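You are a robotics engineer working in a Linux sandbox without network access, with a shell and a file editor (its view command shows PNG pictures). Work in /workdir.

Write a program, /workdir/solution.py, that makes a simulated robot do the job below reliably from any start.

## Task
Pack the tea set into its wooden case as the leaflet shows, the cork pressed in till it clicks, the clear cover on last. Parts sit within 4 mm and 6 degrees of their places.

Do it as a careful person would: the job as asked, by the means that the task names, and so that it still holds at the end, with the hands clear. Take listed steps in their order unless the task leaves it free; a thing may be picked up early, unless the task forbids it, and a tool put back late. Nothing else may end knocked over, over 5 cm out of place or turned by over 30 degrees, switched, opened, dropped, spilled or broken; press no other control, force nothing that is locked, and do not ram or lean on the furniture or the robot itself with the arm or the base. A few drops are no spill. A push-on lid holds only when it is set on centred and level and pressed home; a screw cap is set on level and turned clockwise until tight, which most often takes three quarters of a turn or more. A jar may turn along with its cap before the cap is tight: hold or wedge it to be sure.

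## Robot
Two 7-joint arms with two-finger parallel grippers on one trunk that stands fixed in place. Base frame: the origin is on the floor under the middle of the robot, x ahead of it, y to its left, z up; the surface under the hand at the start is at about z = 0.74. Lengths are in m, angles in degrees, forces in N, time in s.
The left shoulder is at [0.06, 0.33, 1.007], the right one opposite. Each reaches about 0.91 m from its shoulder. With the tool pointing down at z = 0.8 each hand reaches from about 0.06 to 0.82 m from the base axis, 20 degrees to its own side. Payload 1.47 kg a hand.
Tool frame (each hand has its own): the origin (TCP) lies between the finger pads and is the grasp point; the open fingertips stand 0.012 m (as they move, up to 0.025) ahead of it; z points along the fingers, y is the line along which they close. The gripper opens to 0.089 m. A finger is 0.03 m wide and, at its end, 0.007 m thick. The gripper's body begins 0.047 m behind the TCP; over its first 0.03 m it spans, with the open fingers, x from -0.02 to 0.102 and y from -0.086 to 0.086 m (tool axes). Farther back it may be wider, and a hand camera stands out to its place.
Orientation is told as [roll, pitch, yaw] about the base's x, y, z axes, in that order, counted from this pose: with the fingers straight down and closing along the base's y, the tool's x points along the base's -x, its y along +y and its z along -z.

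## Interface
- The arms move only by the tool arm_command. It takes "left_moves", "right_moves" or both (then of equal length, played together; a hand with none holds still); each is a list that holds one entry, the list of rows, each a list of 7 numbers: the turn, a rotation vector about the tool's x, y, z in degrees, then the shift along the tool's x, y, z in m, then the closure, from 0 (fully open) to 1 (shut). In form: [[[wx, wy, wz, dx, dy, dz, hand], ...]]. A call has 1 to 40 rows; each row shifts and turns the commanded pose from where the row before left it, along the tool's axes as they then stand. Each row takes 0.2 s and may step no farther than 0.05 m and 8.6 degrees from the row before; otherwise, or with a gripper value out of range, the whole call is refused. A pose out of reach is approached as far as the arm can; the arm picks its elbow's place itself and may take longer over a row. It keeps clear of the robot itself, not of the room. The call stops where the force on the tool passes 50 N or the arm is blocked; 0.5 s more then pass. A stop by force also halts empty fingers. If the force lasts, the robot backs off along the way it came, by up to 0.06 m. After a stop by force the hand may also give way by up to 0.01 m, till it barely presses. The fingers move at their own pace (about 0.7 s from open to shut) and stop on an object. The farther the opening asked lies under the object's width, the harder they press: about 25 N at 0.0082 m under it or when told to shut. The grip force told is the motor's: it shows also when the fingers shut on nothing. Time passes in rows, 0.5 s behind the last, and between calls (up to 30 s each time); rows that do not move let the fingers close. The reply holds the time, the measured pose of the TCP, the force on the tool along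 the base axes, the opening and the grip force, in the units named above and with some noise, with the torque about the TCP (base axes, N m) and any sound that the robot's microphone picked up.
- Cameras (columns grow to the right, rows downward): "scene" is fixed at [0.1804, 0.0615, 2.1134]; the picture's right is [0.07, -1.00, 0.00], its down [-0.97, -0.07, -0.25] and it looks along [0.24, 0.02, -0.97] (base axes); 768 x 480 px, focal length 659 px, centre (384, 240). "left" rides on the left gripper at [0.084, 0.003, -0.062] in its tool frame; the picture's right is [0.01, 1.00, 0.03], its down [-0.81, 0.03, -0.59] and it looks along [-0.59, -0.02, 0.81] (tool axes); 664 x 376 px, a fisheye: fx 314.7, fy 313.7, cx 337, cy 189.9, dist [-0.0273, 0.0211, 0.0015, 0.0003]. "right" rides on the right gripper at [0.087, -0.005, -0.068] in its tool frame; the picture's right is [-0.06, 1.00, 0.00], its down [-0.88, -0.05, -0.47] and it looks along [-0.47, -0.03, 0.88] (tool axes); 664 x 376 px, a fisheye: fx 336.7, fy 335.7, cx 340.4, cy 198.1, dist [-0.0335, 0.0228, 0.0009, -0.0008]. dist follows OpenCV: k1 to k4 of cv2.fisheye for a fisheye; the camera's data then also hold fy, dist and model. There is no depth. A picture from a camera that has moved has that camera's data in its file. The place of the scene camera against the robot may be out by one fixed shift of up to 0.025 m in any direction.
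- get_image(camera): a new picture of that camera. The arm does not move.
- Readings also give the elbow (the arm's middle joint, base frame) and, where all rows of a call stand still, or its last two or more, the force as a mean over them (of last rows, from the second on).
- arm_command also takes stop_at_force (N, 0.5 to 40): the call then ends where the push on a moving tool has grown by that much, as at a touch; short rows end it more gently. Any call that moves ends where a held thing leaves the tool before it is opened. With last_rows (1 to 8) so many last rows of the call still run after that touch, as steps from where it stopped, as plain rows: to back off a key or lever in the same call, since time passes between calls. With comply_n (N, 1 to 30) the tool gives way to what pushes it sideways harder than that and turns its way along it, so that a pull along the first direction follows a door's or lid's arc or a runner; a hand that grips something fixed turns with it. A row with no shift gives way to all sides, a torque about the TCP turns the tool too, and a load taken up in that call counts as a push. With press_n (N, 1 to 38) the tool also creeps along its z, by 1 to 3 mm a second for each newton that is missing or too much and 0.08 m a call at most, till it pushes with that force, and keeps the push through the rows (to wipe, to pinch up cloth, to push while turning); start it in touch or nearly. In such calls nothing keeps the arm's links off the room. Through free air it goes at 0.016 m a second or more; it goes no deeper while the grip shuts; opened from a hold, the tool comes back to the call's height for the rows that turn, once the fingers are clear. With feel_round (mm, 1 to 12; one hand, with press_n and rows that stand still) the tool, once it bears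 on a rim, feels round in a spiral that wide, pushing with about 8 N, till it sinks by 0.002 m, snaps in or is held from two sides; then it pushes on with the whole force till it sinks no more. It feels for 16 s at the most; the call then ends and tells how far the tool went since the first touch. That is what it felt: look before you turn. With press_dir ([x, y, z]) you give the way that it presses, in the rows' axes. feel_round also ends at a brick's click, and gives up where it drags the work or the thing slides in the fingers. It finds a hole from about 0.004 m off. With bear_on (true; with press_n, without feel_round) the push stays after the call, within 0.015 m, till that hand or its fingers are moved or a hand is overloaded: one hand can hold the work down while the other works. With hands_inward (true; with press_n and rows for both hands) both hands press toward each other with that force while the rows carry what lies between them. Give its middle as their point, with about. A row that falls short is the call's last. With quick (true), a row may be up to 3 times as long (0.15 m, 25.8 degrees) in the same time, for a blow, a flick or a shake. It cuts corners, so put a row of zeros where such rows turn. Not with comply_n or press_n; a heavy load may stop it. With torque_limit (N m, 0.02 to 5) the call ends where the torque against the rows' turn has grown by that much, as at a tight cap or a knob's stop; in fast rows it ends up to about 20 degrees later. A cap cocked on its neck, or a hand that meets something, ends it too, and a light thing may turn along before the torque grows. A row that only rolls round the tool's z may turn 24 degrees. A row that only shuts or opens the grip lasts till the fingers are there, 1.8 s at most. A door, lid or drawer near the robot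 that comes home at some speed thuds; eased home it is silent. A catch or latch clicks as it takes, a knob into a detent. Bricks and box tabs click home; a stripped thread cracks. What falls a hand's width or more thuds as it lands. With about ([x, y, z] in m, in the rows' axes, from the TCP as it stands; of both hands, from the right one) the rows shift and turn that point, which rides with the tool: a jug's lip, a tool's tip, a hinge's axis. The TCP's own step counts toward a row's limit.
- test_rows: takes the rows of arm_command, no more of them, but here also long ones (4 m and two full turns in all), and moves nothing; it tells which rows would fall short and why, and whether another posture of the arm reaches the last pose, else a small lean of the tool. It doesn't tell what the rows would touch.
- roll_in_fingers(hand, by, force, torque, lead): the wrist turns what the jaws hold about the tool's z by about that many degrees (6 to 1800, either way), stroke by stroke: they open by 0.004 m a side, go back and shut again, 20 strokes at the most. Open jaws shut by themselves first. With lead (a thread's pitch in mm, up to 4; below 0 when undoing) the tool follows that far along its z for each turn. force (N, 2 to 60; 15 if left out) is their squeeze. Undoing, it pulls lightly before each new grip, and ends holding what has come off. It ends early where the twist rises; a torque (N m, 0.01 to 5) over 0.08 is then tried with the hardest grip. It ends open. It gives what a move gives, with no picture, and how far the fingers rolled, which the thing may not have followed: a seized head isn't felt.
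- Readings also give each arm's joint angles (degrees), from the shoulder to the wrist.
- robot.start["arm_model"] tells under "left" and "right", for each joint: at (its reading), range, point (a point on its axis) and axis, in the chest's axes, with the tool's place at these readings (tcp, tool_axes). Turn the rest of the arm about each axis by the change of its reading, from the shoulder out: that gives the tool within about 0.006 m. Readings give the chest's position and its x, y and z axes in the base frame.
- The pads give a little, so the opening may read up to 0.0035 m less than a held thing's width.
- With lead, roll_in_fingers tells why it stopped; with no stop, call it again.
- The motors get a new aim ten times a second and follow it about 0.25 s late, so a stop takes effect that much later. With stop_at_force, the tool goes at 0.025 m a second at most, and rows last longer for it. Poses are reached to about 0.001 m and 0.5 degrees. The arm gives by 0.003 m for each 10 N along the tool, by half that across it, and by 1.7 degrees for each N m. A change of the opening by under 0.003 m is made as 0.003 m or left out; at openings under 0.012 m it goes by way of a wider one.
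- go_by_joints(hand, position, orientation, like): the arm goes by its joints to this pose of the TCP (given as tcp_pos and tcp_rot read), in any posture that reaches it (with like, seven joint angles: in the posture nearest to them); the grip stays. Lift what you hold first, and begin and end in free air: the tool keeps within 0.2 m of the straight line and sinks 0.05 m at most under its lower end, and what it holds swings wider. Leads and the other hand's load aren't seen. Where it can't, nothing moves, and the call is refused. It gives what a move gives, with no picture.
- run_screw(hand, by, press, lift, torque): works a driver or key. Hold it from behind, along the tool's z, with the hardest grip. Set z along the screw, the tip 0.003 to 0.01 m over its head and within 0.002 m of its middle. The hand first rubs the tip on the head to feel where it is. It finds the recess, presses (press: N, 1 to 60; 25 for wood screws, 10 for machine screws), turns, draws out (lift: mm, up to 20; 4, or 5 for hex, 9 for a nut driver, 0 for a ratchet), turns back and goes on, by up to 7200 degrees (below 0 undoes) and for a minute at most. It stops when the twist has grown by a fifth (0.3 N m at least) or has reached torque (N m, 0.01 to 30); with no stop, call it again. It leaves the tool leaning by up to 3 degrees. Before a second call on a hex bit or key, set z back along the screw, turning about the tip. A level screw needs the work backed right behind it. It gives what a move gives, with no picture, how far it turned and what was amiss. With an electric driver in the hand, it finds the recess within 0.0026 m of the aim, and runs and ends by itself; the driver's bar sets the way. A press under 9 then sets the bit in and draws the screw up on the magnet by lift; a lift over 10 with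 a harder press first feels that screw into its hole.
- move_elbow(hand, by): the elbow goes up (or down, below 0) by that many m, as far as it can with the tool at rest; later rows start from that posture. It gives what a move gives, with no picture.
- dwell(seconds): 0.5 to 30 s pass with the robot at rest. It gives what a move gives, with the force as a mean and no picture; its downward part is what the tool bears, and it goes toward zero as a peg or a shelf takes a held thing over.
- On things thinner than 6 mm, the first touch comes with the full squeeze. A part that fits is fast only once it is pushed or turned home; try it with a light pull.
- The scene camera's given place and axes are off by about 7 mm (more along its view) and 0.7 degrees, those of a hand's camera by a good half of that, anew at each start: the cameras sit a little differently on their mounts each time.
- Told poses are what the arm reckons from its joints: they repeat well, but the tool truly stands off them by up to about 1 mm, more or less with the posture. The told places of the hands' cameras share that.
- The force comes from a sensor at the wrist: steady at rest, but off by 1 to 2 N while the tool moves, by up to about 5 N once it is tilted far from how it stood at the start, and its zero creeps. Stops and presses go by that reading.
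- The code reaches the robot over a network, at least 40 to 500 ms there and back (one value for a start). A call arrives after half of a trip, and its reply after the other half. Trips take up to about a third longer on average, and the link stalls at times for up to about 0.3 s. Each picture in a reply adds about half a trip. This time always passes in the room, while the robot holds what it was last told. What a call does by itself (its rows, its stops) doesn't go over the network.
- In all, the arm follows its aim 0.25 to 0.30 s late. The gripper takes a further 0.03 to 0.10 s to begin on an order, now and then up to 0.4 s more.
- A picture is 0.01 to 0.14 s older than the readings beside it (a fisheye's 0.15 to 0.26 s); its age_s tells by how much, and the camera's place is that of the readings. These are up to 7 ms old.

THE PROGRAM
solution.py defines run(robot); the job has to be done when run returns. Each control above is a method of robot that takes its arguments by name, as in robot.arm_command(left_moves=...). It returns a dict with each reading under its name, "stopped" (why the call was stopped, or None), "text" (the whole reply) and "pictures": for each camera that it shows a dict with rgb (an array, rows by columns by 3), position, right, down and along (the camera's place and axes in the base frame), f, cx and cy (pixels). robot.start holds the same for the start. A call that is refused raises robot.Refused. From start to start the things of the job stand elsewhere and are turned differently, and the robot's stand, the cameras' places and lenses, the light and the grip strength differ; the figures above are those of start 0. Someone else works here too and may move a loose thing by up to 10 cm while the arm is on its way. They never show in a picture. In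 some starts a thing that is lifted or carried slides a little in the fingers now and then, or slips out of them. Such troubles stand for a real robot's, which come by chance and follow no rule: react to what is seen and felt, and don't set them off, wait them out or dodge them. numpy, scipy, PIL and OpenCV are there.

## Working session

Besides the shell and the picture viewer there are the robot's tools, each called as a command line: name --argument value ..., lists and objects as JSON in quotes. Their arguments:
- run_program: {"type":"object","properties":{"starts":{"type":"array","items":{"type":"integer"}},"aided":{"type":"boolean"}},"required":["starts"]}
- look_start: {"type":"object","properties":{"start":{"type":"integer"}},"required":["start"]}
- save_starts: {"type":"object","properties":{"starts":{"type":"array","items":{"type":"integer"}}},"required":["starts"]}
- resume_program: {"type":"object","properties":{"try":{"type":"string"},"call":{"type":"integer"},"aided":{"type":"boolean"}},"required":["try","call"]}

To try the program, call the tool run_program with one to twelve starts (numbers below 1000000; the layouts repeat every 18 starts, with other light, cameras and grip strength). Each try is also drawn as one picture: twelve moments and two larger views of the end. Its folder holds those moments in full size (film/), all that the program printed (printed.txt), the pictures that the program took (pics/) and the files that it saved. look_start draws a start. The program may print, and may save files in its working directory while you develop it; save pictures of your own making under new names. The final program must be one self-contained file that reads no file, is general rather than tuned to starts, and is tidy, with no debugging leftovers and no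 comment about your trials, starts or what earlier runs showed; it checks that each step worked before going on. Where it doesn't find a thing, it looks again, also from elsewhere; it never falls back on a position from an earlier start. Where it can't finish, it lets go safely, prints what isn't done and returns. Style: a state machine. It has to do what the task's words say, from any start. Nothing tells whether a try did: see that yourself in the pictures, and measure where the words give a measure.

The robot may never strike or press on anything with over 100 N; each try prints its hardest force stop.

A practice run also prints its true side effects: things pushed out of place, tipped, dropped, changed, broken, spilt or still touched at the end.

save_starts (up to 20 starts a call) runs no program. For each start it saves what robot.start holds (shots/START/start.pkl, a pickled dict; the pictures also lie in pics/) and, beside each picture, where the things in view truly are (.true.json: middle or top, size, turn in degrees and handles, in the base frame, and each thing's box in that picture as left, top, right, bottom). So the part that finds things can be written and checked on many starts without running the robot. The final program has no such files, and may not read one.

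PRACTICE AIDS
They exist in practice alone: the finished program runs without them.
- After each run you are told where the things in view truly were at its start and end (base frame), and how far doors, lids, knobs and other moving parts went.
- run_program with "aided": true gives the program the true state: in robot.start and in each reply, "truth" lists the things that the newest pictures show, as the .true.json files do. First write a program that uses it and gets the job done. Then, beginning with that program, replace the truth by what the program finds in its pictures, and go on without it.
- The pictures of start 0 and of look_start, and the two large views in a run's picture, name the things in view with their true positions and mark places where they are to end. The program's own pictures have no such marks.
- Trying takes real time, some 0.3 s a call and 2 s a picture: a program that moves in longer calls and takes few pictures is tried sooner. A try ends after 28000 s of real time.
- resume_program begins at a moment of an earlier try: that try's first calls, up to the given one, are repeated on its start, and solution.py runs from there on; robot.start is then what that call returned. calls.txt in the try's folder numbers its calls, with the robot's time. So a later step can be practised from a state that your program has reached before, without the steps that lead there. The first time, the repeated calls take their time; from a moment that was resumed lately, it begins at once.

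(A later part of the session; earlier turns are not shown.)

```bash
cd /workdir; ls runs/031_start76/film; tail -150 solution.py
```

```text
00_0s.png
01_28s.png
02_54s.png
03_86s.png
04_147s.png
05_185s.png
06_226s.png
07_290s.png
08_362s.png
09_448s.png
10_525s.png
11_633s.png
            self.sight()
        if self.watcher:
            return self.hook_in
        hand.go(self.put_pose(self.above_place() - 2 * MM))
        return self.lower

    def back_off(self):
        self.hand.go(raised(self.hand.aim, self.part.kind.hover - self.above_place()), shift=0.008)
        if self.tries + 1 == len(self.NUDGES):
            raise Trouble(f"the {self.part.kind.name} does not go in")
        self.tries += 1
        return self.aim

    def hook_in(self):
        """Dips the divider's near end into its slot and draws it up to the wall, so the far end clears.

        Where an end meets a rib, it is tried a little to either side. Lengths are in mm.
        """
        hand, mm = self.hand, self.case.mm
        half = self.part.kind.halves[0] * mm
        sense = np.sign(hand.held[0, 0])
        corner = hand.held @ pose((sense * half, 0, 0), 90 - 90 * sense)

        def reach(along, near_aside, height, far_aside, far_rise, pace):
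            swing, slope = np.degrees(np.array((far_aside, far_rise)) * MM / (2 * half))
            goal = (self.put_pose((WALL_TOP - FLOOR) * mm) @ corner
                    @ pose(np.array((along, near_aside, height)) * MM, swing, slope) @ inverse(corner))
            return not hand.feel(goal, 2, pace * MM)

        for near in (0, 0.8, -0.8):
            if reach(-1, near, 2, 0, 7, pace=2) and reach(-1, near, -4.5, 0, 7, pace=0.6):
                for along, far in ((1.5, 0), (2, 1.1), (2.5, -1.1)):
                    reach(along, near, -4.5, far, 7, pace=1)
                    if reach(along, near, -7, far, 0, pace=0.35):
                        return self.lower
                break
        return self.back_off

    def lower(self):
        """Feels for the seat. A part that has slid in the fingers meets it early, on every try."""
        hand = self.hand
        entry = self.step.entry * self.case.mm * self.seating
        touched = False
        for height, shift in ((entry + 3 * MM, 3 * MM), (entry - 6 * MM, MM), (3 * MM, 2 * MM), (-4 * MM, 0.8 * MM)):
            if not touched and -5 * MM < height < self.above_place():
                touched = hand.feel(at_height(hand.aim, self.put_pose(height)[2, 3]), 4, shift)
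        leeway = 4 if entry else 10 if self.tries < 2 else 21
        return self.back_off if self.above_place() > leeway * MM else self.release

    def release(self):
        self.part.pose = self.goal()
        for rider in self.riders(self.step):
            rider.pose = shifted(rider.pose, self.part.position - self.origin[:3, 3])
        self.hand.let_go(self.grasp.loose, self.HOVER)
        return self.check

    def check(self):
        """Measures where the part came to stand. One that is too far off is taken up again."""
        step, part, views = self.step, self.part, [self.hand.look()]
        if self.seating:
            self.follow_case(views[0])
        if self.watcher:
            views.append(self.side_view())
        part.pose = self.goal()
        place, found = measure_at_rest(part, views, self.others)
        if found.support < GOOD_FIT:
            raise Trouble(f"the {part.kind.name} does not stand where it was put")
        part.pose = place
        if self.seating:
            step.thing = part
            guided = part.kind in DIVIDERS or part.kind is COVER
            if self.misfit(step) < (0.85 if guided or step.attempts > 2 else 0.55):
                if part.kind is CORK:
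                    return self.press
                step.done = True
        return self.choose

    def press(self):
        """Pushes the cork home with the shut fingers, until it is heard to click."""
        hand, cork = self.hand, self.part
        top = pose(cork.points((0, 0, CORK.height)), yaw_of(hand.aim @ FINGERS_DOWN)) @ FINGERS_DOWN
        over = hand.eased(raised(top, fingertip(0) + 8 * MM))[0]
        hand.set_opening(0)
        hand.go(over, shift=0.02)
        if not hand.feel(raised(over, -15 * MM), 4, 2 * MM):
            raise Trouble("the cork is not under the fingers")
        hand.push(40)
        hand.go(hand.eased(raised(over, 0.04))[0], shift=0.01)
        if hand.clicked:
            self.step.done, cork.pose = True, raised(cork.pose, -1.5 * MM)
        return self.choose

    def review(self):
        """Before the cover goes on, checks that everything still sits in its place."""
        self.part = None
        self.use(min(self.hands, key=lambda hand: hand.bearing(self.case.position)[1] - 0.2 * (hand is self.hand)))
        self.hand.set_opening(FULL_OPENING, wait=False)
        views = []
        for x in (-50, 50):
            self.move_over(self.hand.facing(self.case.points((x, 10, 160))))
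            views.append(self.hand.look())
        self.follow_case(views[-1])
        cork = next(thing for thing in self.packed if thing.kind is CORK)
        for step in reversed(self.steps[:-1]):
            place, found = measure_at_rest(step.thing, views, self.things)
            if step.kind is CADDY:
                step.thing.pose = standing(cork.pose, step.thing.position[2])
            elif found.support > GOOD_FIT and found.count > 15:
                step.thing.pose = place
            present = found.support > 0.3 or bool(self.riders(step))
            step.done = present and (step.kind in (CORK, INFUSER) or self.misfit(step) < 0.9)
        self.reviewed = True
        return self.choose

    def recover(self):
        """After a setback: puts back what the hand holds, or draws back and looks again."""
        if self.giver:
            taker, self.grasp, self.hand, self.giver = self.grasp, self.giver, self.giver.hand, None
            taker.hand.let_go(taker.opening, 2 * self.HOVER)
        hand, part = self.hand, self.part
        if self.setbacks > self.MOST_SETBACKS or self.surveys > self.MOST_SURVEYS:
            return self.finish
        if not part:
            return self.survey
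        if hand.held is not None:
            self.use(hand)
            self.grasp = replace(self.grasp, spot=self.origin, spin=0)
            return self.carry
        shut = hand.closure == 1
        if shut:
            part.pose = pose((*hand.tool[:2, 3], self.case.position[2]))
        try:
            hand.let_go(hand.opening + 12 * MM * shut, self.HOVER)
        except Trouble:
            hand.park()
        self.use(hand)
        return self.search if part.home is None else self.search_fallen

    def finish(self):
        hand = self.hand
        if hand.held is not None:
            hand.held = None
            hand.feel(at_height(hand.aim, self.case.position[2]), 4, 3 * MM)
            hand.let_go(self.grasp.loose, self.HOVER)
        self.use(hand)
        hand.park()


def run(robot):
    Packer(robot).run()
```

View /workdir/runs/031_start76/film/11_633s.png

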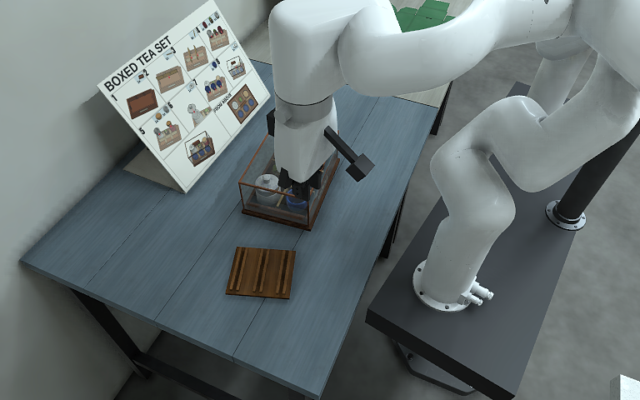

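```bash
cd /workdir; grep -n "def park" -A22 solution.py; sed -n 1405,1480p solution.py; sed -n 272,276p solution.py
```

```text
773:    def park(self):
774-        """Moves out of the way and untwists the upper arm, which winds up over many moves."""
775-        goal = self.facing(self.shoulder + (0.24, 0.14 * np.sign(self.shoulder[1]), 0.03))
776-        with suppress(Trouble):
777-            if not self.is_at(goal):
778-                self.travel(goal, goal[2, 3])
779-        if self.twist > 25 or not self.is_at(goal):
780-            like = np.array([self.swing_sense * self.bearing(goal[:3, 3])[0], -40, 0, 140, 0, 80,
781-                             self.roll_sense * self.roll_for(goal)])
782-            with suppress(self.robot.Refused):
783-                self.read(self.robot.go_by_joints(hand=self.side, position=goal[:3, 3].tolist(), like=like.tolist(),
784-                                                  orientation=[0, 0, float(yaw_of(goal @ FINGERS_DOWN))]))
785-                self.aim = self.tool
786-        if not self.is_at(goal):
787-            raise Trouble(f"the {self.side} arm does not get out of the way")
788-
789-
790-# ---------------------------------------------------------------- calibration
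791-
792-MOUNT_SPREAD = (5 * MM, 5 * MM, 7 * MM, 0.35, 0.35, 0.35)
793-
794-
795-def blended(views):
    return [Step(LONG, (0, 0, FLOOR), entry=23),
            *(Step(SHORT, (side * CELL / 2, 0, FLOOR), 90, entry=28) for side in (1, -1)),
            Step(CADDY, (CELL, back, FLOOR)), Step(FROG, (0, back, FLOOR)), Step(MUG, (-CELL, back, FLOOR)),
            Step(CORK, (CELL, back, 52.5), on=CADDY, entry=8), Step(INFUSER, (-CELL, back, 24), on=MUG, entry=30),
            Step(LID, (-CELL, back, 58), on=INFUSER, entry=8),
            *(Step(CUP, (column * CELL, front, FLOOR)) for column in (0, 1, -1)),
            Step(COVER, (0, 0, FLOOR), entry=23)]


class Packer:
    """Each state is a method that returns the next state, or raises Trouble to go to recover."""

    TABLE_GUESS, SURVEY_HEIGHT, HOVER = 0.74, 1.0, 0.06
    MOST_ATTEMPTS, MOST_SETBACKS, MOST_SURVEYS = 6, 16, 4
    NUDGES = (0, 0, 0.7, -0.7, 1.3, -1.3, 2, -2)    # mm to the side, for each try at a seat

    def __init__(self, robot):
        self.robot = robot
        self.hands = [Hand(robot, side) for side in ("left", "right")]
        self.steps = leaflet_steps()
        self.things, self.views = [], []
        self.case = self.table = None
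        self.hand = self.watcher = None
        self.watcher_offset = np.zeros(3)
        self.step = self.part = self.grasp = None
        self.giver = None       # the grasp of a hand that holds the part out to the other
        self.origin = None      # where the part was taken from
        self.reviewed = False
        self.surveys = self.tries = self.setbacks = 0

    def run(self):
        state = self.survey
        while state:
            try:
                state = state()
            except (Trouble, self.robot.Refused) as trouble:
                print(f"Setback in {state.__name__}: {trouble}.")
                self.setbacks += 1
                state = None if state == self.finish else self.recover
        missing = [step.kind.name for step in self.steps if not step.done]
        print("Not done: " + ", ".join(missing) + "." if missing else "The tea set is packed.")

    # ---- helpers

    @property
    def others(self):
        return [thing for thing in self.things if thing is not self.part]

    @property
    def packed(self):
        return [step.thing for step in self.steps if step.thing]

    @property
    def seating(self):
        """Whether the part is on its way to its seat."""
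        return self.grasp.spot is None

    def missing(self):
        kinds = [step.kind for step in leaflet_steps()]
        for thing in self.things:
            if thing.kind in kinds:
                kinds.remove(thing.kind)
        return kinds

    def use(self, hand):
        for other in self.hands:
            if other is not hand:
                other.park()
        if hand.twist > 60 and hand.held is None:
            hand.park()
        self.hand, self.watcher = hand, None

    def look_from(self, x, y, pitch):
        hand = self.hand
        direction, distance = hand.bearing(np.array([x, y]))
        distance = np.clip(distance, 0.3, 0.62 - 0.004 * pitch)
           [lathe((16, 0), (26, 8), (26, 11), (8, 16), sides=16), lathe((8, 16), (9, 31), sides=16)],
           17, ((0, 18, 0),), waists=((9.5, 52), (1, 52), (18, 52)),
           all_round=[Outline("bark", LID_BODY + [lathe((14, 0), (17, 3), (17, 8))]), Outline("grey", [lathe((9, 28))])])
COVER_FRAME = [bar for z, side in product(((0, 3), (88, 91)), (1, -1))
               for bar in (block((107 * side, 110 * side), (-77, 77), z),
```

run_program --starts '[86,87,88,89,90,91,92,93]'

```text
start 86: the program ran to its end; ended at 674 s after 346 calls; force stops 0; side effects: none; picture: runs/032_start86/film.png
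truly, at the start (base frame, m): long divider middle [0.774, 0.252, 0.76], turned -99.0 degrees; short divider middle [0.687, 0.269, 0.76], turned 80.0 degrees; short divider middle [0.72, 0.275, 0.76], turned 80.0 degrees; small blue cup middle [0.431, 0.5, 0.761], turned 41.0 degrees; small blue cup middle [0.48, 0.287, 0.761], turned 150.0 degrees; small blue cup middle [0.46, -0.112, 0.761], turned -124.0 degrees; white brewing mug middle [0.414, -0.262, 0.763], turned -105.0 degrees; steel infuser middle [0.427, 0.221, 0.76], turned -76.0 degrees; white mug lid middle [0.579, 0.293, 0.755], turned 23.0 degrees; small red caddy middle [0.352, -0.103, 0.764], turned 118.0 degrees; tea frog middle [0.305, -0.264, 0.766], turned -61.0 degrees; clear cover middle [0.615, -0.182, 0.794], turned 101.0 degrees; cork stopper middle [0.51, 0.424, 0.751], turned 154.0 degrees; tea set case middle [0.563, 0.085, 0.755], turned -41.0 degrees
truly, at the end (base frame, m): long divider middle [0.563, 0.083, 0.763], turned -41.0 degrees; short divider middle [0.586, 0.062, 0.763], turned 49.0 degrees; short divider middle [0.539, 0.104, 0.763], turned 49.0 degrees; small blue cup middle [0.542, 0.06, 0.769], turned -16.0 degrees; small blue cup middle [0.589, 0.017, 0.769], turned 123.0 degrees; small blue cup middle [0.494, 0.102, 0.769], turned -106.0 degrees; white brewing mug middle [0.536, 0.149, 0.771], turned -72.0 degrees; steel infuser middle [0.536, 0.149, 0.783], turned -87.0 degrees; white mug lid middle [0.536, 0.149, 0.811], turned 12.0 degrees; small red caddy middle [0.63, 0.065, 0.773], turned 152.0 degrees; tea frog middle [0.584, 0.108, 0.775], turned -41.0 degrees; clear cover middle [0.564, 0.083, 0.803], turned 139.0 degrees; cork stopper middle [0.63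, 0.065, 0.8], turned 112.0 degrees; green mailer left inner wall middle [0.385, -0.544, 0.742], turned to -0.0 degrees (shut 90.0, open 0.0); green mailer left wall top middle [0.38, -0.58, 0.742], turned to -0.0 degrees (shut 90.0, open 0.0); green mailer left front ear middle [0.292, -0.621, 0.742], turned to -0.0 degrees (shut 90.0, open 0.0)
truly, parts that move: green mailer left inner wall turns from 90 (shut) to 0 (open) degrees: -0 at the start, -0 to -0 on the way, -0 at the end; green mailer left wall top turns from 90 (shut) to 0 (open) degrees: -0 at the start, -0 to -0 on the way, -0 at the end; green mailer left front ear turns from 90 (shut) to 0 (open) degrees: -0 at the start, -0 to -0 on the way, -0 at the end; green mailer left outer wall turns from 90 (shut) to 0 (open) degrees: -0 at the start, -0 to -0 on the way, -0 at the end
The tea set is packed.

start 87: the program ran to its end; ended at 727 s after 341 calls; force stops 0; side effects: none; picture: runs/032_start87/film.png
truly, at the start (base frame, m): long divider middle [0.645, 0.354, 0.762], turned -65.0 degrees; short divider middle [0.573, 0.327, 0.762], turned -62.0 degrees; short divider middle [0.613, 0.348, 0.762], turned 118.0 degrees; small blue cup middle [0.606, 0.514, 0.763], turned 46.0 degrees; small blue cup middle [0.504, 0.421, 0.763], turned 70.0 degrees; small blue cup middle [0.521, -0.042, 0.763], turned -61.0 degrees; white brewing mug middle [0.347, 0.476, 0.765], turned -10.0 degrees; steel infuser middle [0.287, -0.221, 0.762], turned 75.0 degrees; white mug lid middle [0.646, 0.078, 0.758], turned 90.0 degrees; small red caddy middle [0.382, 0.351, 0.767], turned 61.0 degrees; tea frog middle [0.324, -0.067, 0.77], turned 39.0 degrees; clear cover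 middle [0.484, -0.272, 0.799], turned -34.0 degrees; cork stopper middle [0.433, -0.067, 0.753], turned -130.0 degrees; tea set case middle [0.504, 0.142, 0.758], turned -93.0 degrees; divider rest middle [0.613, 0.348, 0.749], turned -62.0 degrees; leaflet middle [0.825, 0.196, 0.875], turned -93.0 degrees
truly, at the end (base frame, m): long divider middle [0.505, 0.143, 0.765], turned -93.0 degrees; short divider middle [0.503, 0.11, 0.765], turned 177.0 degrees; short divider middle [0.507, 0.177, 0.765], turned -3.0 degrees; small blue cup middle [0.468, 0.077, 0.772], turned -2.0 degrees; small blue cup middle [0.472, 0.146, 0.772], turned 36.0 degrees; small blue cup middle [0.474, 0.213, 0.772], turned -34.0 degrees; white brewing mug middle [0.543, 0.21, 0.774], turned -57.0 degrees; steel infuser middle [0.543, 0.209, 0.788], turned 132.0 degrees; white mug lid middle [0.542, 0.208, 0.817], turned 102.0 degrees; small red caddy middle [0.535, 0.074, 0.776], turned 43.0 degrees; tea frog middle [0.539, 0.143, 0.779], turned -93.0 degrees; clear cover middle [0.505, 0.144, 0.808], turned 87.0 degrees; cork stopper middle [0.535, 0.074, 0.805], turned -117.0 degrees; green mailer left inner wall middle [0.382, -0.498, 0.744], turned to -0.0 degrees (shut 90.0, open 0.0); green mailer left wall top middle [0.38, -0.534, 0.744], turned to -0.0 degrees (shut 90.0, open 0.0); green mailer left front ear middle [0.295, -0.581, 0.744], turned to -0.0 degrees (shut 90.0, open 0.0)
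truly, parts that move: green mailer left inner wall turns from 90 (shut) to 0 (open) degrees: -0 at the start, -0 to -0 on the way, -0 at the end; green mailer left wall top turns from 90 (shut) to 0 (open) degrees: -0 at the start, -0 to -0 on the way, -0 at the end; green mailer left front ear turns from 90 (shut) to 0 (open) degrees: -0 at the start, -0 to -0 on the way, -0 at the end
Setback in locate: the caddy is not where it was.
The tea set is packed.

start 88: the program ran to its end; ended at 789 s after 387 calls; force stops 0; side effects: none; picture: runs/032_start88/film.png
truly, at the start (base frame, m): long divider middle [0.461, 0.53, 0.764], turned -41.0 degrees; short divider middle [0.414, 0.489, 0.764], turned 129.0 degrees; short divider middle [0.447, 0.516, 0.764], turned 129.0 degrees; small blue cup middle [0.408, 0.655, 0.765], turned 165.0 degrees; small blue cup middle [0.29, 0.285, 0.765], turned -97.0 degrees; small blue cup middle [0.317, 0.565, 0.765], turned -93.0 degrees; white brewing mug middle [0.332, 0.154, 0.767], turned -67.0 degrees; steel infuser middle [0.439, -0.121, 0.764], turned -120.0 degrees; white mug lid middle [0.372, 0.074, 0.759], turned 110.0 degrees; small red caddy middle [0.602, 0.056, 0.768], turned -110.0 degrees; tea frog middle [0.278, 0.451, 0.77], turned -74.0 degrees; clear cover middle [0.613, -0.126, 0.798], turned 167.0 degrees; cork stopper middle [0.419, -0.05, 0.755], turned -73.0 degrees; divider rest middle [0.447, 0.516, 0.751], turned -51.0 degrees; tea set case middle [0.49, 0.247, 0.759], turned -136.0 degrees
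truly, at the end (base frame, m): long divider middle [0.488, 0.246, 0.767], turned -135.0 degrees; short divider middle [0.466, 0.224, 0.767], turned 135.0 degrees; short divider middle [0.511, 0.269, 0.767], turned 135.0 degrees; small blue cup middle [0.51, 0.314, 0.773], turned 118.0 degrees; small blue cup middle [0.466, 0.268, 0.773], turned -97.0 degrees; small blue cup middle [0.421, 0.224, 0.773], turned -153.0 degrees; white brewing mug middle [0.556, 0.27, 0.775], turned -37.0 degrees; steel infuser middle [0.556, 0.269, 0.787], turned -76.0 degrees; white mug lid middle [0.555, 0.269, 0.815], turned 140.0 degrees; small red caddy middle [0.466, 0.18, 0.777], turned -111.0 degrees; tea frog middle [0.51, 0.223, 0.779], turned -136.0 degrees; clear cover middle [0.488, 0.245, 0.807], turned -135.0 degrees; cork stopper middle [0.466, 0.18, 0.804], turned -43.0 degrees; divider rest middle [0.447, 0.516, 0.751], turned -51.0 degrees; green mailer left front ear middle [0.466, -0.497, 0.746], turned to -0.0 degrees (shut 90.0, open 0.0); green mailer front wall middle [0.487, -0.602, 0.746], turned to 0.0 degrees (shut 90.0, open 0.0)
truly, parts that move: green mailer left front ear turns from 90 (shut) to 0 (open) degrees: -0 at the start, -0 to -0 on the way, -0 at the end; green mailer front wall turns from 90 (shut) to 0 (open) degrees: 0 at the start, 0 to 0 on the way, 0 at the end; green mailer left inner wall turns from 90 (shut) to 0 (open) degrees: -0 at the start, -0 to -0 on the way, -0 at the end; green mailer left wall top turns from 90 (shut) to 0 (open) degrees: -0 at the start, -0 to -0 on the way, -0 at the end; green mailer left outer wall turns from 90 (shut) to 0 (open) degrees: -0 at the start, -0 to -0 on the way, -0 at the end; green mailer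 left lid wing turns from 90 (shut) to 0 (open) degrees: 0 at the start, 0 to 0 on the way, 0 at the end
Setback in carry: the part slipped out of the fingers.
Setback in locate: the infuser is not where it was.
The tea set is packed.

start 89: the program ran to its end; ended at 1353 s after 717 calls; force stops 0; side effects: none; picture: runs/032_start89/film.png
truly, at the start (base frame, m): long divider middle [0.487, 0.163, 0.767], turned -104.0 degrees; short divider middle [0.423, 0.175, 0.767], turned 71.0 degrees; short divider middle [0.478, 0.163, 0.767], turned 71.0 degrees; small blue cup middle [0.416, 0.275, 0.768], turned -80.0 degrees; small blue cup middle [0.298, -0.174, 0.768], turned 81.0 degrees; small blue cup middle [0.362, 0.072, 0.768], turned -81.0 degrees; white brewing mug middle [0.591, -0.073, 0.77], turned -33.0 degrees; steel infuser middle [0.596, 0.093, 0.767], turned -148.0 degrees; white mug lid middle [0.603, -0.216, 0.763], turned 120.0 degrees; small red caddy middle [0.347, -0.292, 0.772], turned -17.0 degrees; tea frog middle [0.296, 0.178, 0.774], turned -3.0 degrees; clear cover middle [0.607, -0.423, 0.801], turned 76.0 degrees; cork stopper middle [0.51, -0.23, 0.759], turned -163.0 degrees; divider rest middle [0.462, 0.162, 0.755], turned -109.0 degrees; tea set case middle [0.468, -0.073, 0.763], turned -91.0 degrees; leaflet middle [0.786, -0.109, 0.881], turned -92.0 degrees
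truly, at the end (base frame, m): long divider middle [0.419, -0.064, 0.77], turned -100.0 degrees; short divider middle [0.422, 0.173, 0.767], turned 70.0 degrees; short divider middle [0.477, 0.163, 0.767], turned 71.0 degrees; small blue cup middle [0.416, 0.275, 0.768], turned -80.0 degrees; small blue cup middle [0.298, -0.174, 0.768], turned 81.0 degrees; small blue cup middle [0.362, 0.072, 0.768], turned -81.0 degrees; white brewing mug middle [0.591, -0.073, 0.77], turned -33.0 degrees; steel infuser middle [0.596, 0.093, 0.767], turned -148.0 degrees; white mug lid middle [0.603, -0.216, 0.763], turned 120.0 degrees; small red caddy middle [0.347, -0.292, 0.772], turned -17.0 degrees; tea frog middle [0.296, 0.178, 0.774], turned -3.0 degrees; clear cover middle [0.607, -0.423, 0.801], turned 76.0 degrees; cork stopper middle [0.51, -0.23, 0.759], turned -163.0 degrees; green mailer left inner wall middle [0.371, -0.716, 0.75], turned to -0.0 degrees (shut 90.0, open 0.0); tea brick middle [0.505, -0.681, 0.757], turned -28.0 degrees; green mailer left wall top middle [0.37, -0.752, 0.75], turned to -0.0 degrees (shut 90.0, open 0.0)
truly, parts that move: green mailer left inner wall turns from 90 (shut) to 0 (open) degrees: -0 at the start, -0 to -0 on the way, -0 at the end; green mailer left wall top turns from 90 (shut) to 0 (open) degrees: -0 at the start, -0 to -0 on the way, -0 at the end
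Setback in carry: the part slipped out of the fingers.
Setback in back_off: the short divider does not go in.
Setback in back_off: the short divider does not go in.
Setback in back_off: the short divider does not go in.
Setback in back_off: the short divider does not go in.
Setback in back_off: the short divider does not go in.
Not done: short divider, short divider, caddy, frog, mug, cork, infuser, lid, cup, cup, cup, cover.

start 90: the program ran to its end; ended at 742 s after 335 calls; force stops 0; side effects: none; picture: runs/032_start90/film.png
truly, at the start (base frame, m): long divider middle [0.718, 0.432, 0.759], turned -82.0 degrees; short divider middle [0.622, 0.404, 0.759], turned 97.0 degrees; short divider middle [0.645, 0.423, 0.759], turned 99.0 degrees; small blue cup middle [0.642, 0.305, 0.76], turned 48.0 degrees; small blue cup middle [0.4, -0.094, 0.76], turned -153.0 degrees; small blue cup middle [0.475, -0.173, 0.76], turned 92.0 degrees; white brewing mug middle [0.425, -0.216, 0.762], turned 172.0 degrees; steel infuser middle [0.526, 0.401, 0.759], turned -149.0 degrees; white mug lid middle [0.549, 0.307, 0.755], turned 66.0 degrees; small red caddy middle [0.436, 0.13, 0.764], turned -102.0 degrees; tea frog middle [0.431, 0.023, 0.766], turned -156.0 degrees; clear cover middle [0.63, -0.137, 0.794], turned -81.0 degrees; cork stopper middle [0.478, 0.288, 0.751], turned 72.0 degrees; tea set case middle [0.607, 0.131, 0.755], turned -97.0 degrees; divider rest middle [0.664, 0.41, 0.747], turned -83.0 degrees
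truly, at the end (base frame, m): long divider middle [0.61, 0.13, 0.762], turned -97.0 degrees; short divider middle [0.607, 0.099, 0.762], turned 173.0 degrees; short divider middle [0.614, 0.162, 0.762], turned -7.0 degrees; small blue cup middle [0.572, 0.071, 0.769], turned 12.0 degrees; small blue cup middle [0.579, 0.134, 0.769], turned -130.0 degrees; small blue cup middle [0.584, 0.198, 0.769], turned 116.0 degrees; white brewing mug middle [0.65, 0.188, 0.771], turned -150.0 degrees; steel infuser middle [0.649, 0.188, 0.783], turned -172.0 degrees; white mug lid middle [0.649, 0.189, 0.81], turned 60.0 degrees; small red caddy middle [0.634, 0.064, 0.773], turned -94.0 degrees; tea frog middle [0.643, 0.126, 0.775], turned -96.0 degrees; clear cover middle [0.61, 0.13, 0.802], turned -97.0 degrees; cork stopper middle [0.634, 0.064, 0.799], turned 51.0 degrees; green mailer left front ear middle [0.357, -0.582, 0.742], turned to -0.0 degrees (shut 90.0, open 0.0); green mailer left inner wall middle [0.448, -0.503, 0.742], turned to -0.0 degrees (shut 90.0, open 0.0); green mailer left wall top middle [0.445, -0.539, 0.742], turned to -0.0 degrees (shut 90.0, open 0.0)
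truly, parts that move: green mailer left front ear turns from 90 (shut) to 0 (open) degrees: -0 at the start, -0 to -0 on the way, -0 at the end; green mailer left inner wall turns from 90 (shut) to 0 (open) degrees: -0 at the start, -0 to -0 on the way, -0 at the end; green mailer left wall top turns from 90 (shut) to 0 (open) degrees: -0 at the start, -0 to -0 on the way, -0 at the end
The tea set is packed.

start 91: the program ran to its end; ended at 706 s after 389 calls; force stops 0; side effects: none; picture: runs/032_start91/film.png
truly, at the start (base frame, m): long divider middle [0.519, 0.602, 0.757], turned -77.0 degrees; short divider middle [0.444, 0.584, 0.757], turned 99.0 degrees; short divider middle [0.492, 0.591, 0.757], turned 99.0 degrees; small blue cup middle [0.62, 0.458, 0.758], turned 176.0 degrees; small blue cup middle [0.368, 0.178, 0.758], turned -116.0 degrees; small blue cup middle [0.503, 0.036, 0.758], turned 71.0 degrees; white brewing mug middle [0.344, 0.259, 0.76], turned -86.0 degrees; steel infuser middle [0.336, 0.675, 0.757], turned -154.0 degrees; white mug lid middle [0.375, 0.55, 0.752], turned -44.0 degrees; small red caddy middle [0.306, 0.456, 0.762], turned 18.0 degrees; tea frog middle [0.414, -0.054, 0.764], turned -57.0 degrees; clear cover middle [0.65, 0.081, 0.796], turned -76.0 degrees; cork stopper middle [0.597, 0.632, 0.747], turned 103.0 degrees; divider rest middle [0.492, 0.591, 0.743], turned -81.0 degrees; tea set case middle [0.515, 0.319, 0.752], turned -77.0 degrees
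truly, at the end (base frame, m): long divider middle [0.515, 0.317, 0.76], turned -77.0 degrees; short divider middle [0.523, 0.282, 0.76], turned 13.0 degrees; short divider middle [0.507, 0.352, 0.76], turned 13.0 degrees; small blue cup middle [0.462, 0.38, 0.767], turned 175.0 degrees; small blue cup middle [0.479, 0.308, 0.767], turned -87.0 degrees; small blue cup middle [0.496, 0.238, 0.767], turned 91.0 degrees; white brewing mug middle [0.531, 0.395, 0.77], turned -73.0 degrees; steel infuser middle [0.531, 0.395, 0.784], turned 163.0 degrees; white mug lid middle [0.531, 0.395, 0.815], turned -92.0 degrees; small red caddy middle [0.565, 0.255, 0.772], turned -12.0 degrees; tea frog middle [0.55, 0.326, 0.774], turned -75.0 degrees; clear cover middle [0.515, 0.316, 0.806], turned -77.0 degrees; cork stopper middle [0.565, 0.255, 0.802], turned 71.0 degrees; green mailer left front ear middle [0.52, -0.433, 0.737], turned to -0.0 degrees (shut 90.0, open 0.0); divider rest middle [0.492, 0.591, 0.743], turned -81.0 degrees; green mailer front wall middle [0.544, -0.538, 0.737], turned to 0.0 degrees (shut 90.0, open 0.0)
truly, parts that move: green mailer left front ear turns from 90 (shut) to 0 (open) degrees: -0 at the start, -0 to -0 on the way, -0 at the end; green mailer front wall turns from 90 (shut) to 0 (open) degrees: 0 at the start, 0 to 0 on the way, 0 at the end; green mailer left inner wall turns from 90 (shut) to 0 (open) degrees: -0 at the start, -0 to -0 on the way, -0 at the end; green mailer left wall top turns from 90 (shut) to 0 (open) degrees: -0 at the start, -0 to -0 on the way, -0 at the end
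The tea set is packed.

start 92: the program ran to its end; ended at 718 s after 332 calls; force stops 0; side effects: none; picture: runs/032_start92/film.png
truly, at the start (base frame, m): long divider middle [0.49, 0.572, 0.754], turned -60.0 degrees; short divider middle [0.436, 0.538, 0.754], turned -61.0 degrees; short divider middle [0.473, 0.558, 0.754], turned 119.0 degrees; small blue cup middle [0.452, 0.412, 0.754], turned -131.0 degrees; small blue cup middle [0.297, 0.283, 0.754], turned 105.0 degrees; small blue cup middle [0.365, 0.027, 0.754], turned -161.0 degrees; white brewing mug middle [0.306, 0.423, 0.756], turned 23.0 degrees; steel infuser middle [0.387, -0.148, 0.754], turned -170.0 degrees; white mug lid middle [0.411, -0.059, 0.749], turned -41.0 degrees; small red caddy middle [0.343, 0.59, 0.758], turned -49.0 degrees; tea frog middle [0.33, 0.156, 0.76], turned -20.0 degrees; clear cover middle [0.582, -0.132, 0.787], turned 89.0 degrees; cork stopper middle [0.659, 0.2, 0.745], turned 120.0 degrees; divider rest middle [0.473, 0.558, 0.742], turned -61.0 degrees; tea set case middle [0.483, 0.238, 0.749], turned -52.0 degrees
truly, at the end (base frame, m): long divider middle [0.482, 0.234, 0.756], turned -51.0 degrees; short divider middle [0.501, 0.21, 0.756], turned -141.0 degrees; short divider middle [0.462, 0.258, 0.756], turned 39.0 degrees; small blue cup middle [0.497, 0.166, 0.763], turned -167.0 degrees; small blue cup middle [0.457, 0.215, 0.763], turned 99.0 degrees; small blue cup middle [0.419, 0.263, 0.763], turned -123.0 degrees; white brewing mug middle [0.467, 0.302, 0.765], turned 3.0 degrees; steel infuser middle [0.468, 0.302, 0.777], turned -117.0 degrees; white mug lid middle [0.468, 0.303, 0.804], turned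 -3.0 degrees; small red caddy middle [0.546, 0.206, 0.767], turned -100.0 degrees; tea frog middle [0.507, 0.254, 0.769], turned -51.0 degrees; clear cover middle [0.483, 0.234, 0.796], turned 129.0 degrees; cork stopper middle [0.546, 0.206, 0.793], turned 129.0 degrees; green mailer left front ear middle [0.398, -0.512, 0.737], turned to -0.0 degrees (shut 90.0, open 0.0); green mailer left wall top middle [0.475, -0.452, 0.737], turned to -0.0 degrees (shut 90.0, open 0.0); green mailer left inner wall middle [0.471, -0.416, 0.737], turned to -0.0 degrees (shut 90.0, open 0.0)
truly, parts that move: green mailer left front ear turns from 90 (shut) to 0 (open) degrees: -0 at the start, -0 to -0 on the way, -0 at the end; green mailer left wall top turns from 90 (shut) to 0 (open) degrees: -0 at the start, -0 to -0 on the way, -0 at the end; green mailer left inner wall turns from 90 (shut) to 0 (open) degrees: -0 at the start, -0 to -0 on the way, -0 at the end; green mailer left outer wall turns from 90 (shut) to 0 (open) degrees: -0 at the start, -0 to -0 on the way, -0 at the end
The tea set is packed.

start 93: the program ran to its end; ended at 723 s after 326 calls; force stops 0; side effects: none; picture: runs/032_start93/film.png
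truly, at the start (base frame, m): long divider middle [0.62, 0.364, 0.762], turned -76.0 degrees; short divider middle [0.553, 0.357, 0.762], turned 96.0 degrees; short divider middle [0.582, 0.356, 0.762], turned 98.0 degrees; small blue cup middle [0.627, 0.157, 0.763], turned -97.0 degrees; small blue cup middle [0.433, 0.332, 0.763], turned 150.0 degrees; small blue cup middle [0.284, -0.053, 0.763], turned 43.0 degrees; white brewing mug middle [0.312, -0.15, 0.765], turned -109.0 degrees; steel infuser middle [0.26, -0.207, 0.762], turned 38.0 degrees; white mug lid middle [0.371, -0.066, 0.757], turned -21.0 degrees; small red caddy middle [0.439, 0.473, 0.767], turned -116.0 degrees; tea frog middle [0.335, 0.197, 0.769], turned 3.0 degrees; clear cover middle [0.528, -0.192, 0.799], turned -115.0 degrees; cork stopper middle [0.324, 0.033, 0.752], turned -164.0 degrees; divider rest middle [0.599, 0.361, 0.748], turned -84.0 degrees; tea set case middle [0.474, 0.1, 0.757], turned -95.0 degrees; leaflet middle [0.8, 0.036, 0.874], turned -95.0 degrees
truly, at the end (base frame, m): long divider middle [0.476, 0.102, 0.765], turned -94.0 degrees; short divider middle [0.473, 0.068, 0.765], turned -5.0 degrees; short divider middle [0.479, 0.137, 0.765], turned -4.0 degrees; small blue cup middle [0.447, 0.175, 0.772], turned -101.0 degrees; small blue cup middle [0.442, 0.105, 0.772], turned 116.0 degrees; small blue cup middle [0.437, 0.036, 0.772], turned 68.0 degrees; white brewing mug middle [0.517, 0.168, 0.774], turned -68.0 degrees; steel infuser middle [0.516, 0.169, 0.787], turned 93.0 degrees; white mug lid middle [0.516, 0.17, 0.817], turned 4.0 degrees; small red caddy middle [0.504, 0.031, 0.776], turned -165.0 degrees; tea frog middle [0.511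, 0.1, 0.778], turned -94.0 degrees; clear cover middle [0.476, 0.103, 0.809], turned -95.0 degrees; cork stopper middle [0.504, 0.031, 0.805], turned -153.0 degrees; green mailer left inner wall middle [0.334, -0.536, 0.743], turned to -0.0 degrees (shut 90.0, open 0.0); green mailer left wall top middle [0.331, -0.572, 0.743], turned to -0.0 degrees (shut 90.0, open 0.0); green mailer left outer wall middle [0.328, -0.608, 0.743], turned to -0.0 degrees (shut 90.0, open 0.0)
truly, parts that move: green mailer left inner wall turns from 90 (shut) to 0 (open) degrees: -0 at the start, -0 to -0 on the way, -0 at the end; green mailer left wall top turns from 90 (shut) to 0 (open) degrees: -0 at the start, -0 to -0 on the way, -0 at the end; green mailer left outer wall turns from 90 (shut) to 0 (open) degrees: -0 at the start, -0 to -0 on the way, -0 at the end; green mailer left front ear turns from 90 (shut) to 0 (open) degrees: -0 at the start, -0 to -0 on the way, -0 at the end
The tea set is packed.
```

View /workdir/runs/032_start89/film.png

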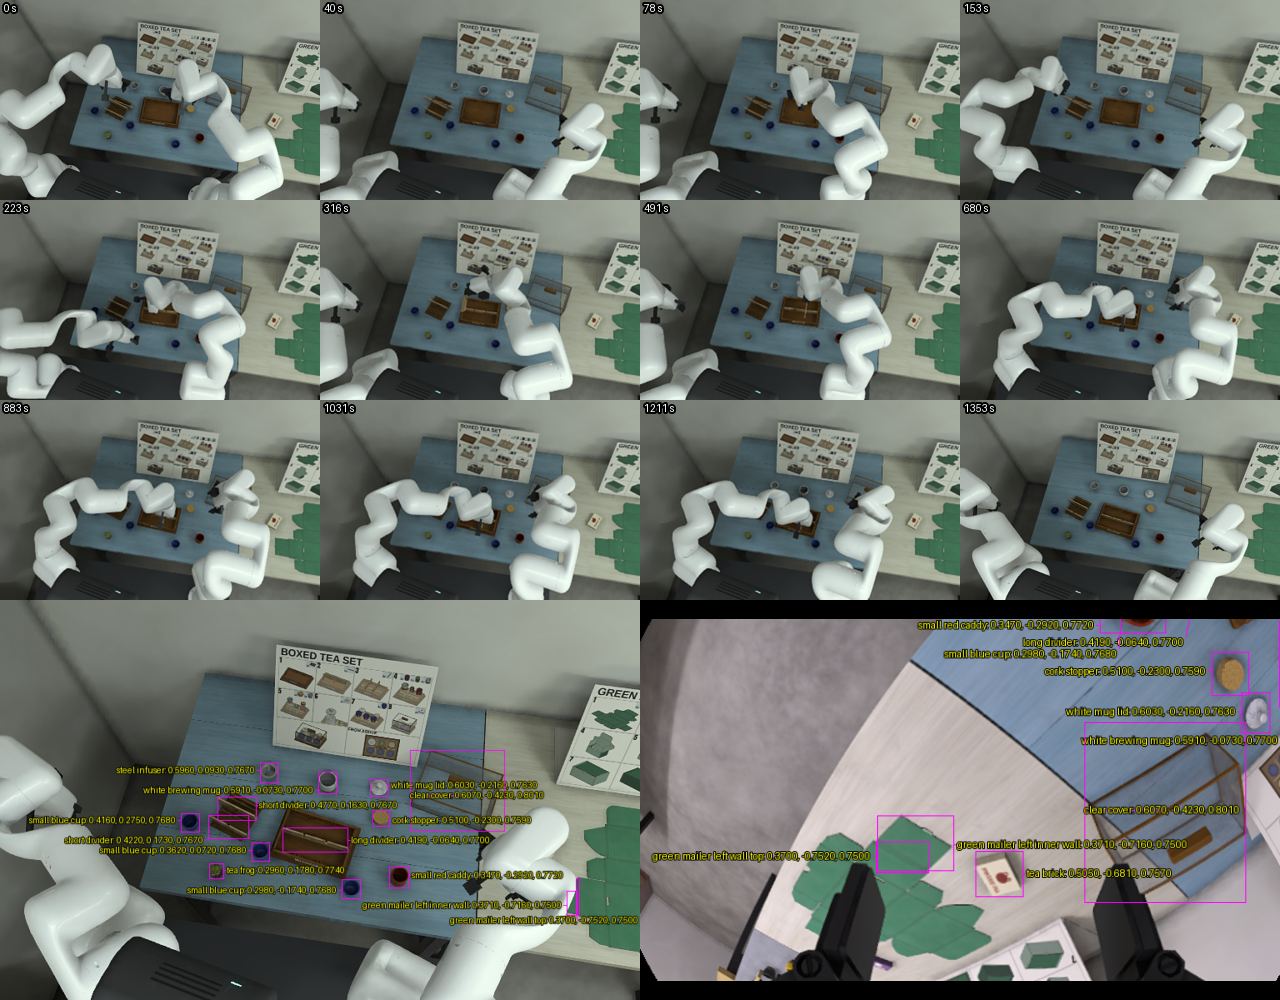

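```bash
cd /workdir; ls src dev; ls runs/032_start89/pics | grep png | tr '\n' ' '; cat dev/mk.sh; cat dev/final.py | head -40
```

```text
dev:
L.py
ba.py
base.py
chk031.py
col.py
collect.py
colplot.py
drops.py
e1.py
e2.py
e3.py
e4.py
e5.py
e6.py
e7.py
e8.py
e9.py
ed.py
f1.py
f2.py
f3.py
fin.py
final.py
frog.py
frog2.py
frog3.py
frog4.py
geo.py
held.py
hk.py
hooks.py
key.py
lay.py
lg.py
mk.sh
mont.py
off.py
pc.py
pv.py
slips.py
snd.py
sol_016.py
sol_026.py
sol_031.py
src_014
src_017
src_020
src_025
src_027
st.py
t1.py
t10.py
t11.py
t12.py
t14.py
t15.py
t16.py
t17.py
t18.py
t19.py
t2.py
t20.py
t21.py
t22.py
t23.py
t24.py
t25.py
t26.py
t27.py
t28.py
t29.py
t3.py
t30.py
t31.py
t32.py
t33.py
t34.py
t35.py
t36.py
t37.py
t38.py
t39.py
t4.py
t40.py
t41.py
t42.py
t43.py
t44.py
t45.py
t46.py
t47.py
t5.py
t6.py
t7.py
t8.py
t9.py
tx.py
x1.py
x2.py
x3.py
x4.py
xk.py
xp.py

src:
a_head.py
b_shapes.py
c_view.py
d_hand.py
e_calib.py
f_find.py
g_plan.py
h_pack.py
000_left.png 000_right.png 000_scene.png 008_left.png 012_left.png 016_left.png 019_left.png 023_left.png 029_right.png 032_right.png 036_right.png 040_right.png 043_right.png 046_right.png 049_right.png 052_right.png 058_left.png 061_left.png 063_left.png 071_left.png 073_left.png 080_left.png 087_left.png 091_right.png 093_right.png 103_right.png 104_left.png 106_right.png 107_left.png 117_right.png 118_left.png 122_left.png 124_left.png 134_left.png 136_left.png 139_left.png 141_left.png 143_left.png 163_right.png 164_left.png 166_right.png 167_left.png 175_right.png 176_left.png 178_right.png 179_left.png 187_right.png 188_left.png 190_right.png 191_left.png 200_right.png 201_left.png 203_right.png 204_left.png 212_right.png 213_left.png 215_right.png 216_left.png 224_right.png 225_left.png 227_right.png 228_left.png 236_right.png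 237_left.png 239_right.png 240_left.png 249_right.png 250_left.png 252_right.png 253_left.png 264_right.png 270_right.png 275_left.png 277_left.png 284_left.png 285_right.png 287_left.png 288_right.png 296_left.png 297_right.png 299_left.png 300_right.png 307_left.png 308_right.png 310_left.png 311_right.png 319_left.png 320_right.png 322_left.png 323_right.png 331_left.png 332_right.png 334_left.png 335_right.png 344_left.png 345_right.png 347_left.png 348_right.png 359_left.png 360_right.png 362_left.png 363_right.png 371_left.png 372_right.png 374_left.png 375_right.png 389_left.png 394_left.png 397_left.png 399_left.png 406_left.png 407_right.png 409_left.png 410_right.png 417_left.png 418_right.png 421_left.png 422_right.png 429_left.png 430_right.png 432_left.png 433_right.png 440_left.png 441_right.png 443_left.png 444_right.png 459_left.png 460_right.png 462_left.png 463_right.png 471_left.png 472_right.png 474_left.png 475_right.png 486_left.png 487_right.png 489_left.png 490_right.png 500_left.png 501_right.png 503_left.png 504_right.png 514_left.png 520_left.png 522_left.png 524_left.png 532_left.png 533_right.png 535_left.png 536_right.png 543_left.png 544_right.png 546_left.png 547_right.png 554_left.png 555_right.png 557_left.png 559_right.png 568_left.png 569_right.png 571_left.png 572_right.png 579_left.png 580_right.png 582_left.png 583_right.png 595_left.png 596_right.png 598_left.png 599_right.png 610_left.png 611_right.png 613_left.png 614_right.png 623_left.png 624_right.png 626_left.png 627_right.png 637_left.png 644_left.png 646_left.png 648_left.png 656_left.png 657_right.png 659_left.png 660_right.png 667_left.png 668_right.png 670_left.png 671_right.png 678_left.png 679_right.png 681_left.png 682_right.png 689_left.png 690_right.png 692_left.png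 693_right.png 709_left.png 710_right.png 712_left.png 713_right.png 722_left.png 723_right.png 725_left.png 726_right.png 738_left.png 739_right.png 741_left.png 742_right.png 751_left.png 752_right.png 754_left.png 755_right.png 765_left.png 771_left.png cd /workdir && cat src/*.py dev/hooks.py $@ > solution.py && python3 -m py_compile solution.py && wc -l solution.py
"""builds the tidy solution.py from src"""
import ast,glob,re,builtins,collections
s=''.join(open(f).read() for f in sorted(glob.glob('/workdir/src/*.py')))
s=s.replace('''            else:
                note("MISFIT", self.misfit(step))
''','')
s=re.sub(r'note_hook\((.*), goal, hand\)',r'\1',s)
L=s.split('\n');drop=set()
for n in ast.walk(ast.parse(s)):
    if isinstance(n,ast.Expr) and isinstance(n.value,ast.Call) and getattr(n.value.func,'id','')=='note': drop|=set(range(n.lineno-1,n.end_lineno))
L=[l for i,l in enumerate(L) if i not in drop and not re.match(r'\s*(thing\.dbg|find_parts\.c|arm_offset\.f|find_fallen\.fits) = ',l)]
s='\n'.join(L).rstrip('\n')+'\n'
T=ast.parse(s);open('/workdir/solution.py','w').write(s)
load=collections.Counter();store=set()
for n in ast.walk(T):
    if isinstance(n,ast.Name): load[n.id]+=isinstance(n.ctx,ast.Load);store|={n.id} if isinstance(n.ctx,ast.Store) else set()
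    elif isinstance(n,ast.Attribute): load[n.attr]+=isinstance(n.ctx,ast.Load);store|={n.attr} if isinstance(n.ctx,ast.Store) else set()
    elif isinstance(n,(ast.FunctionDef,ast.ClassDef)): store.add(n.name)
    elif isinstance(n,ast.alias): store.add(n.asname or n.name)
    elif isinstance(n,ast.arg): store.add(n.arg)
print('unused',[x for x in store if not load[x]])
print('undefined',{n.id for n in ast.walk(T) if isinstance(n,ast.Name) and n.id not in store and not hasattr(builtins,n.id)})
for f in ast.walk(T):
    if isinstance(f,ast.FunctionDef):
        N=[n for n in ast.walk(f) if isinstance(n,ast.Name)]
        u=({n.id for n in N if isinstance(n.ctx,ast.Store)}|{a.arg for a in f.args.args})-{n.id for n in N if isinstance(n.ctx,ast.Load)}-{'_'}
        if u: print('unused local',f.name,u)
print(len(L),'lines; over 120:',[i+1 for i,l in enumerate(L) if len(l)>120])
```

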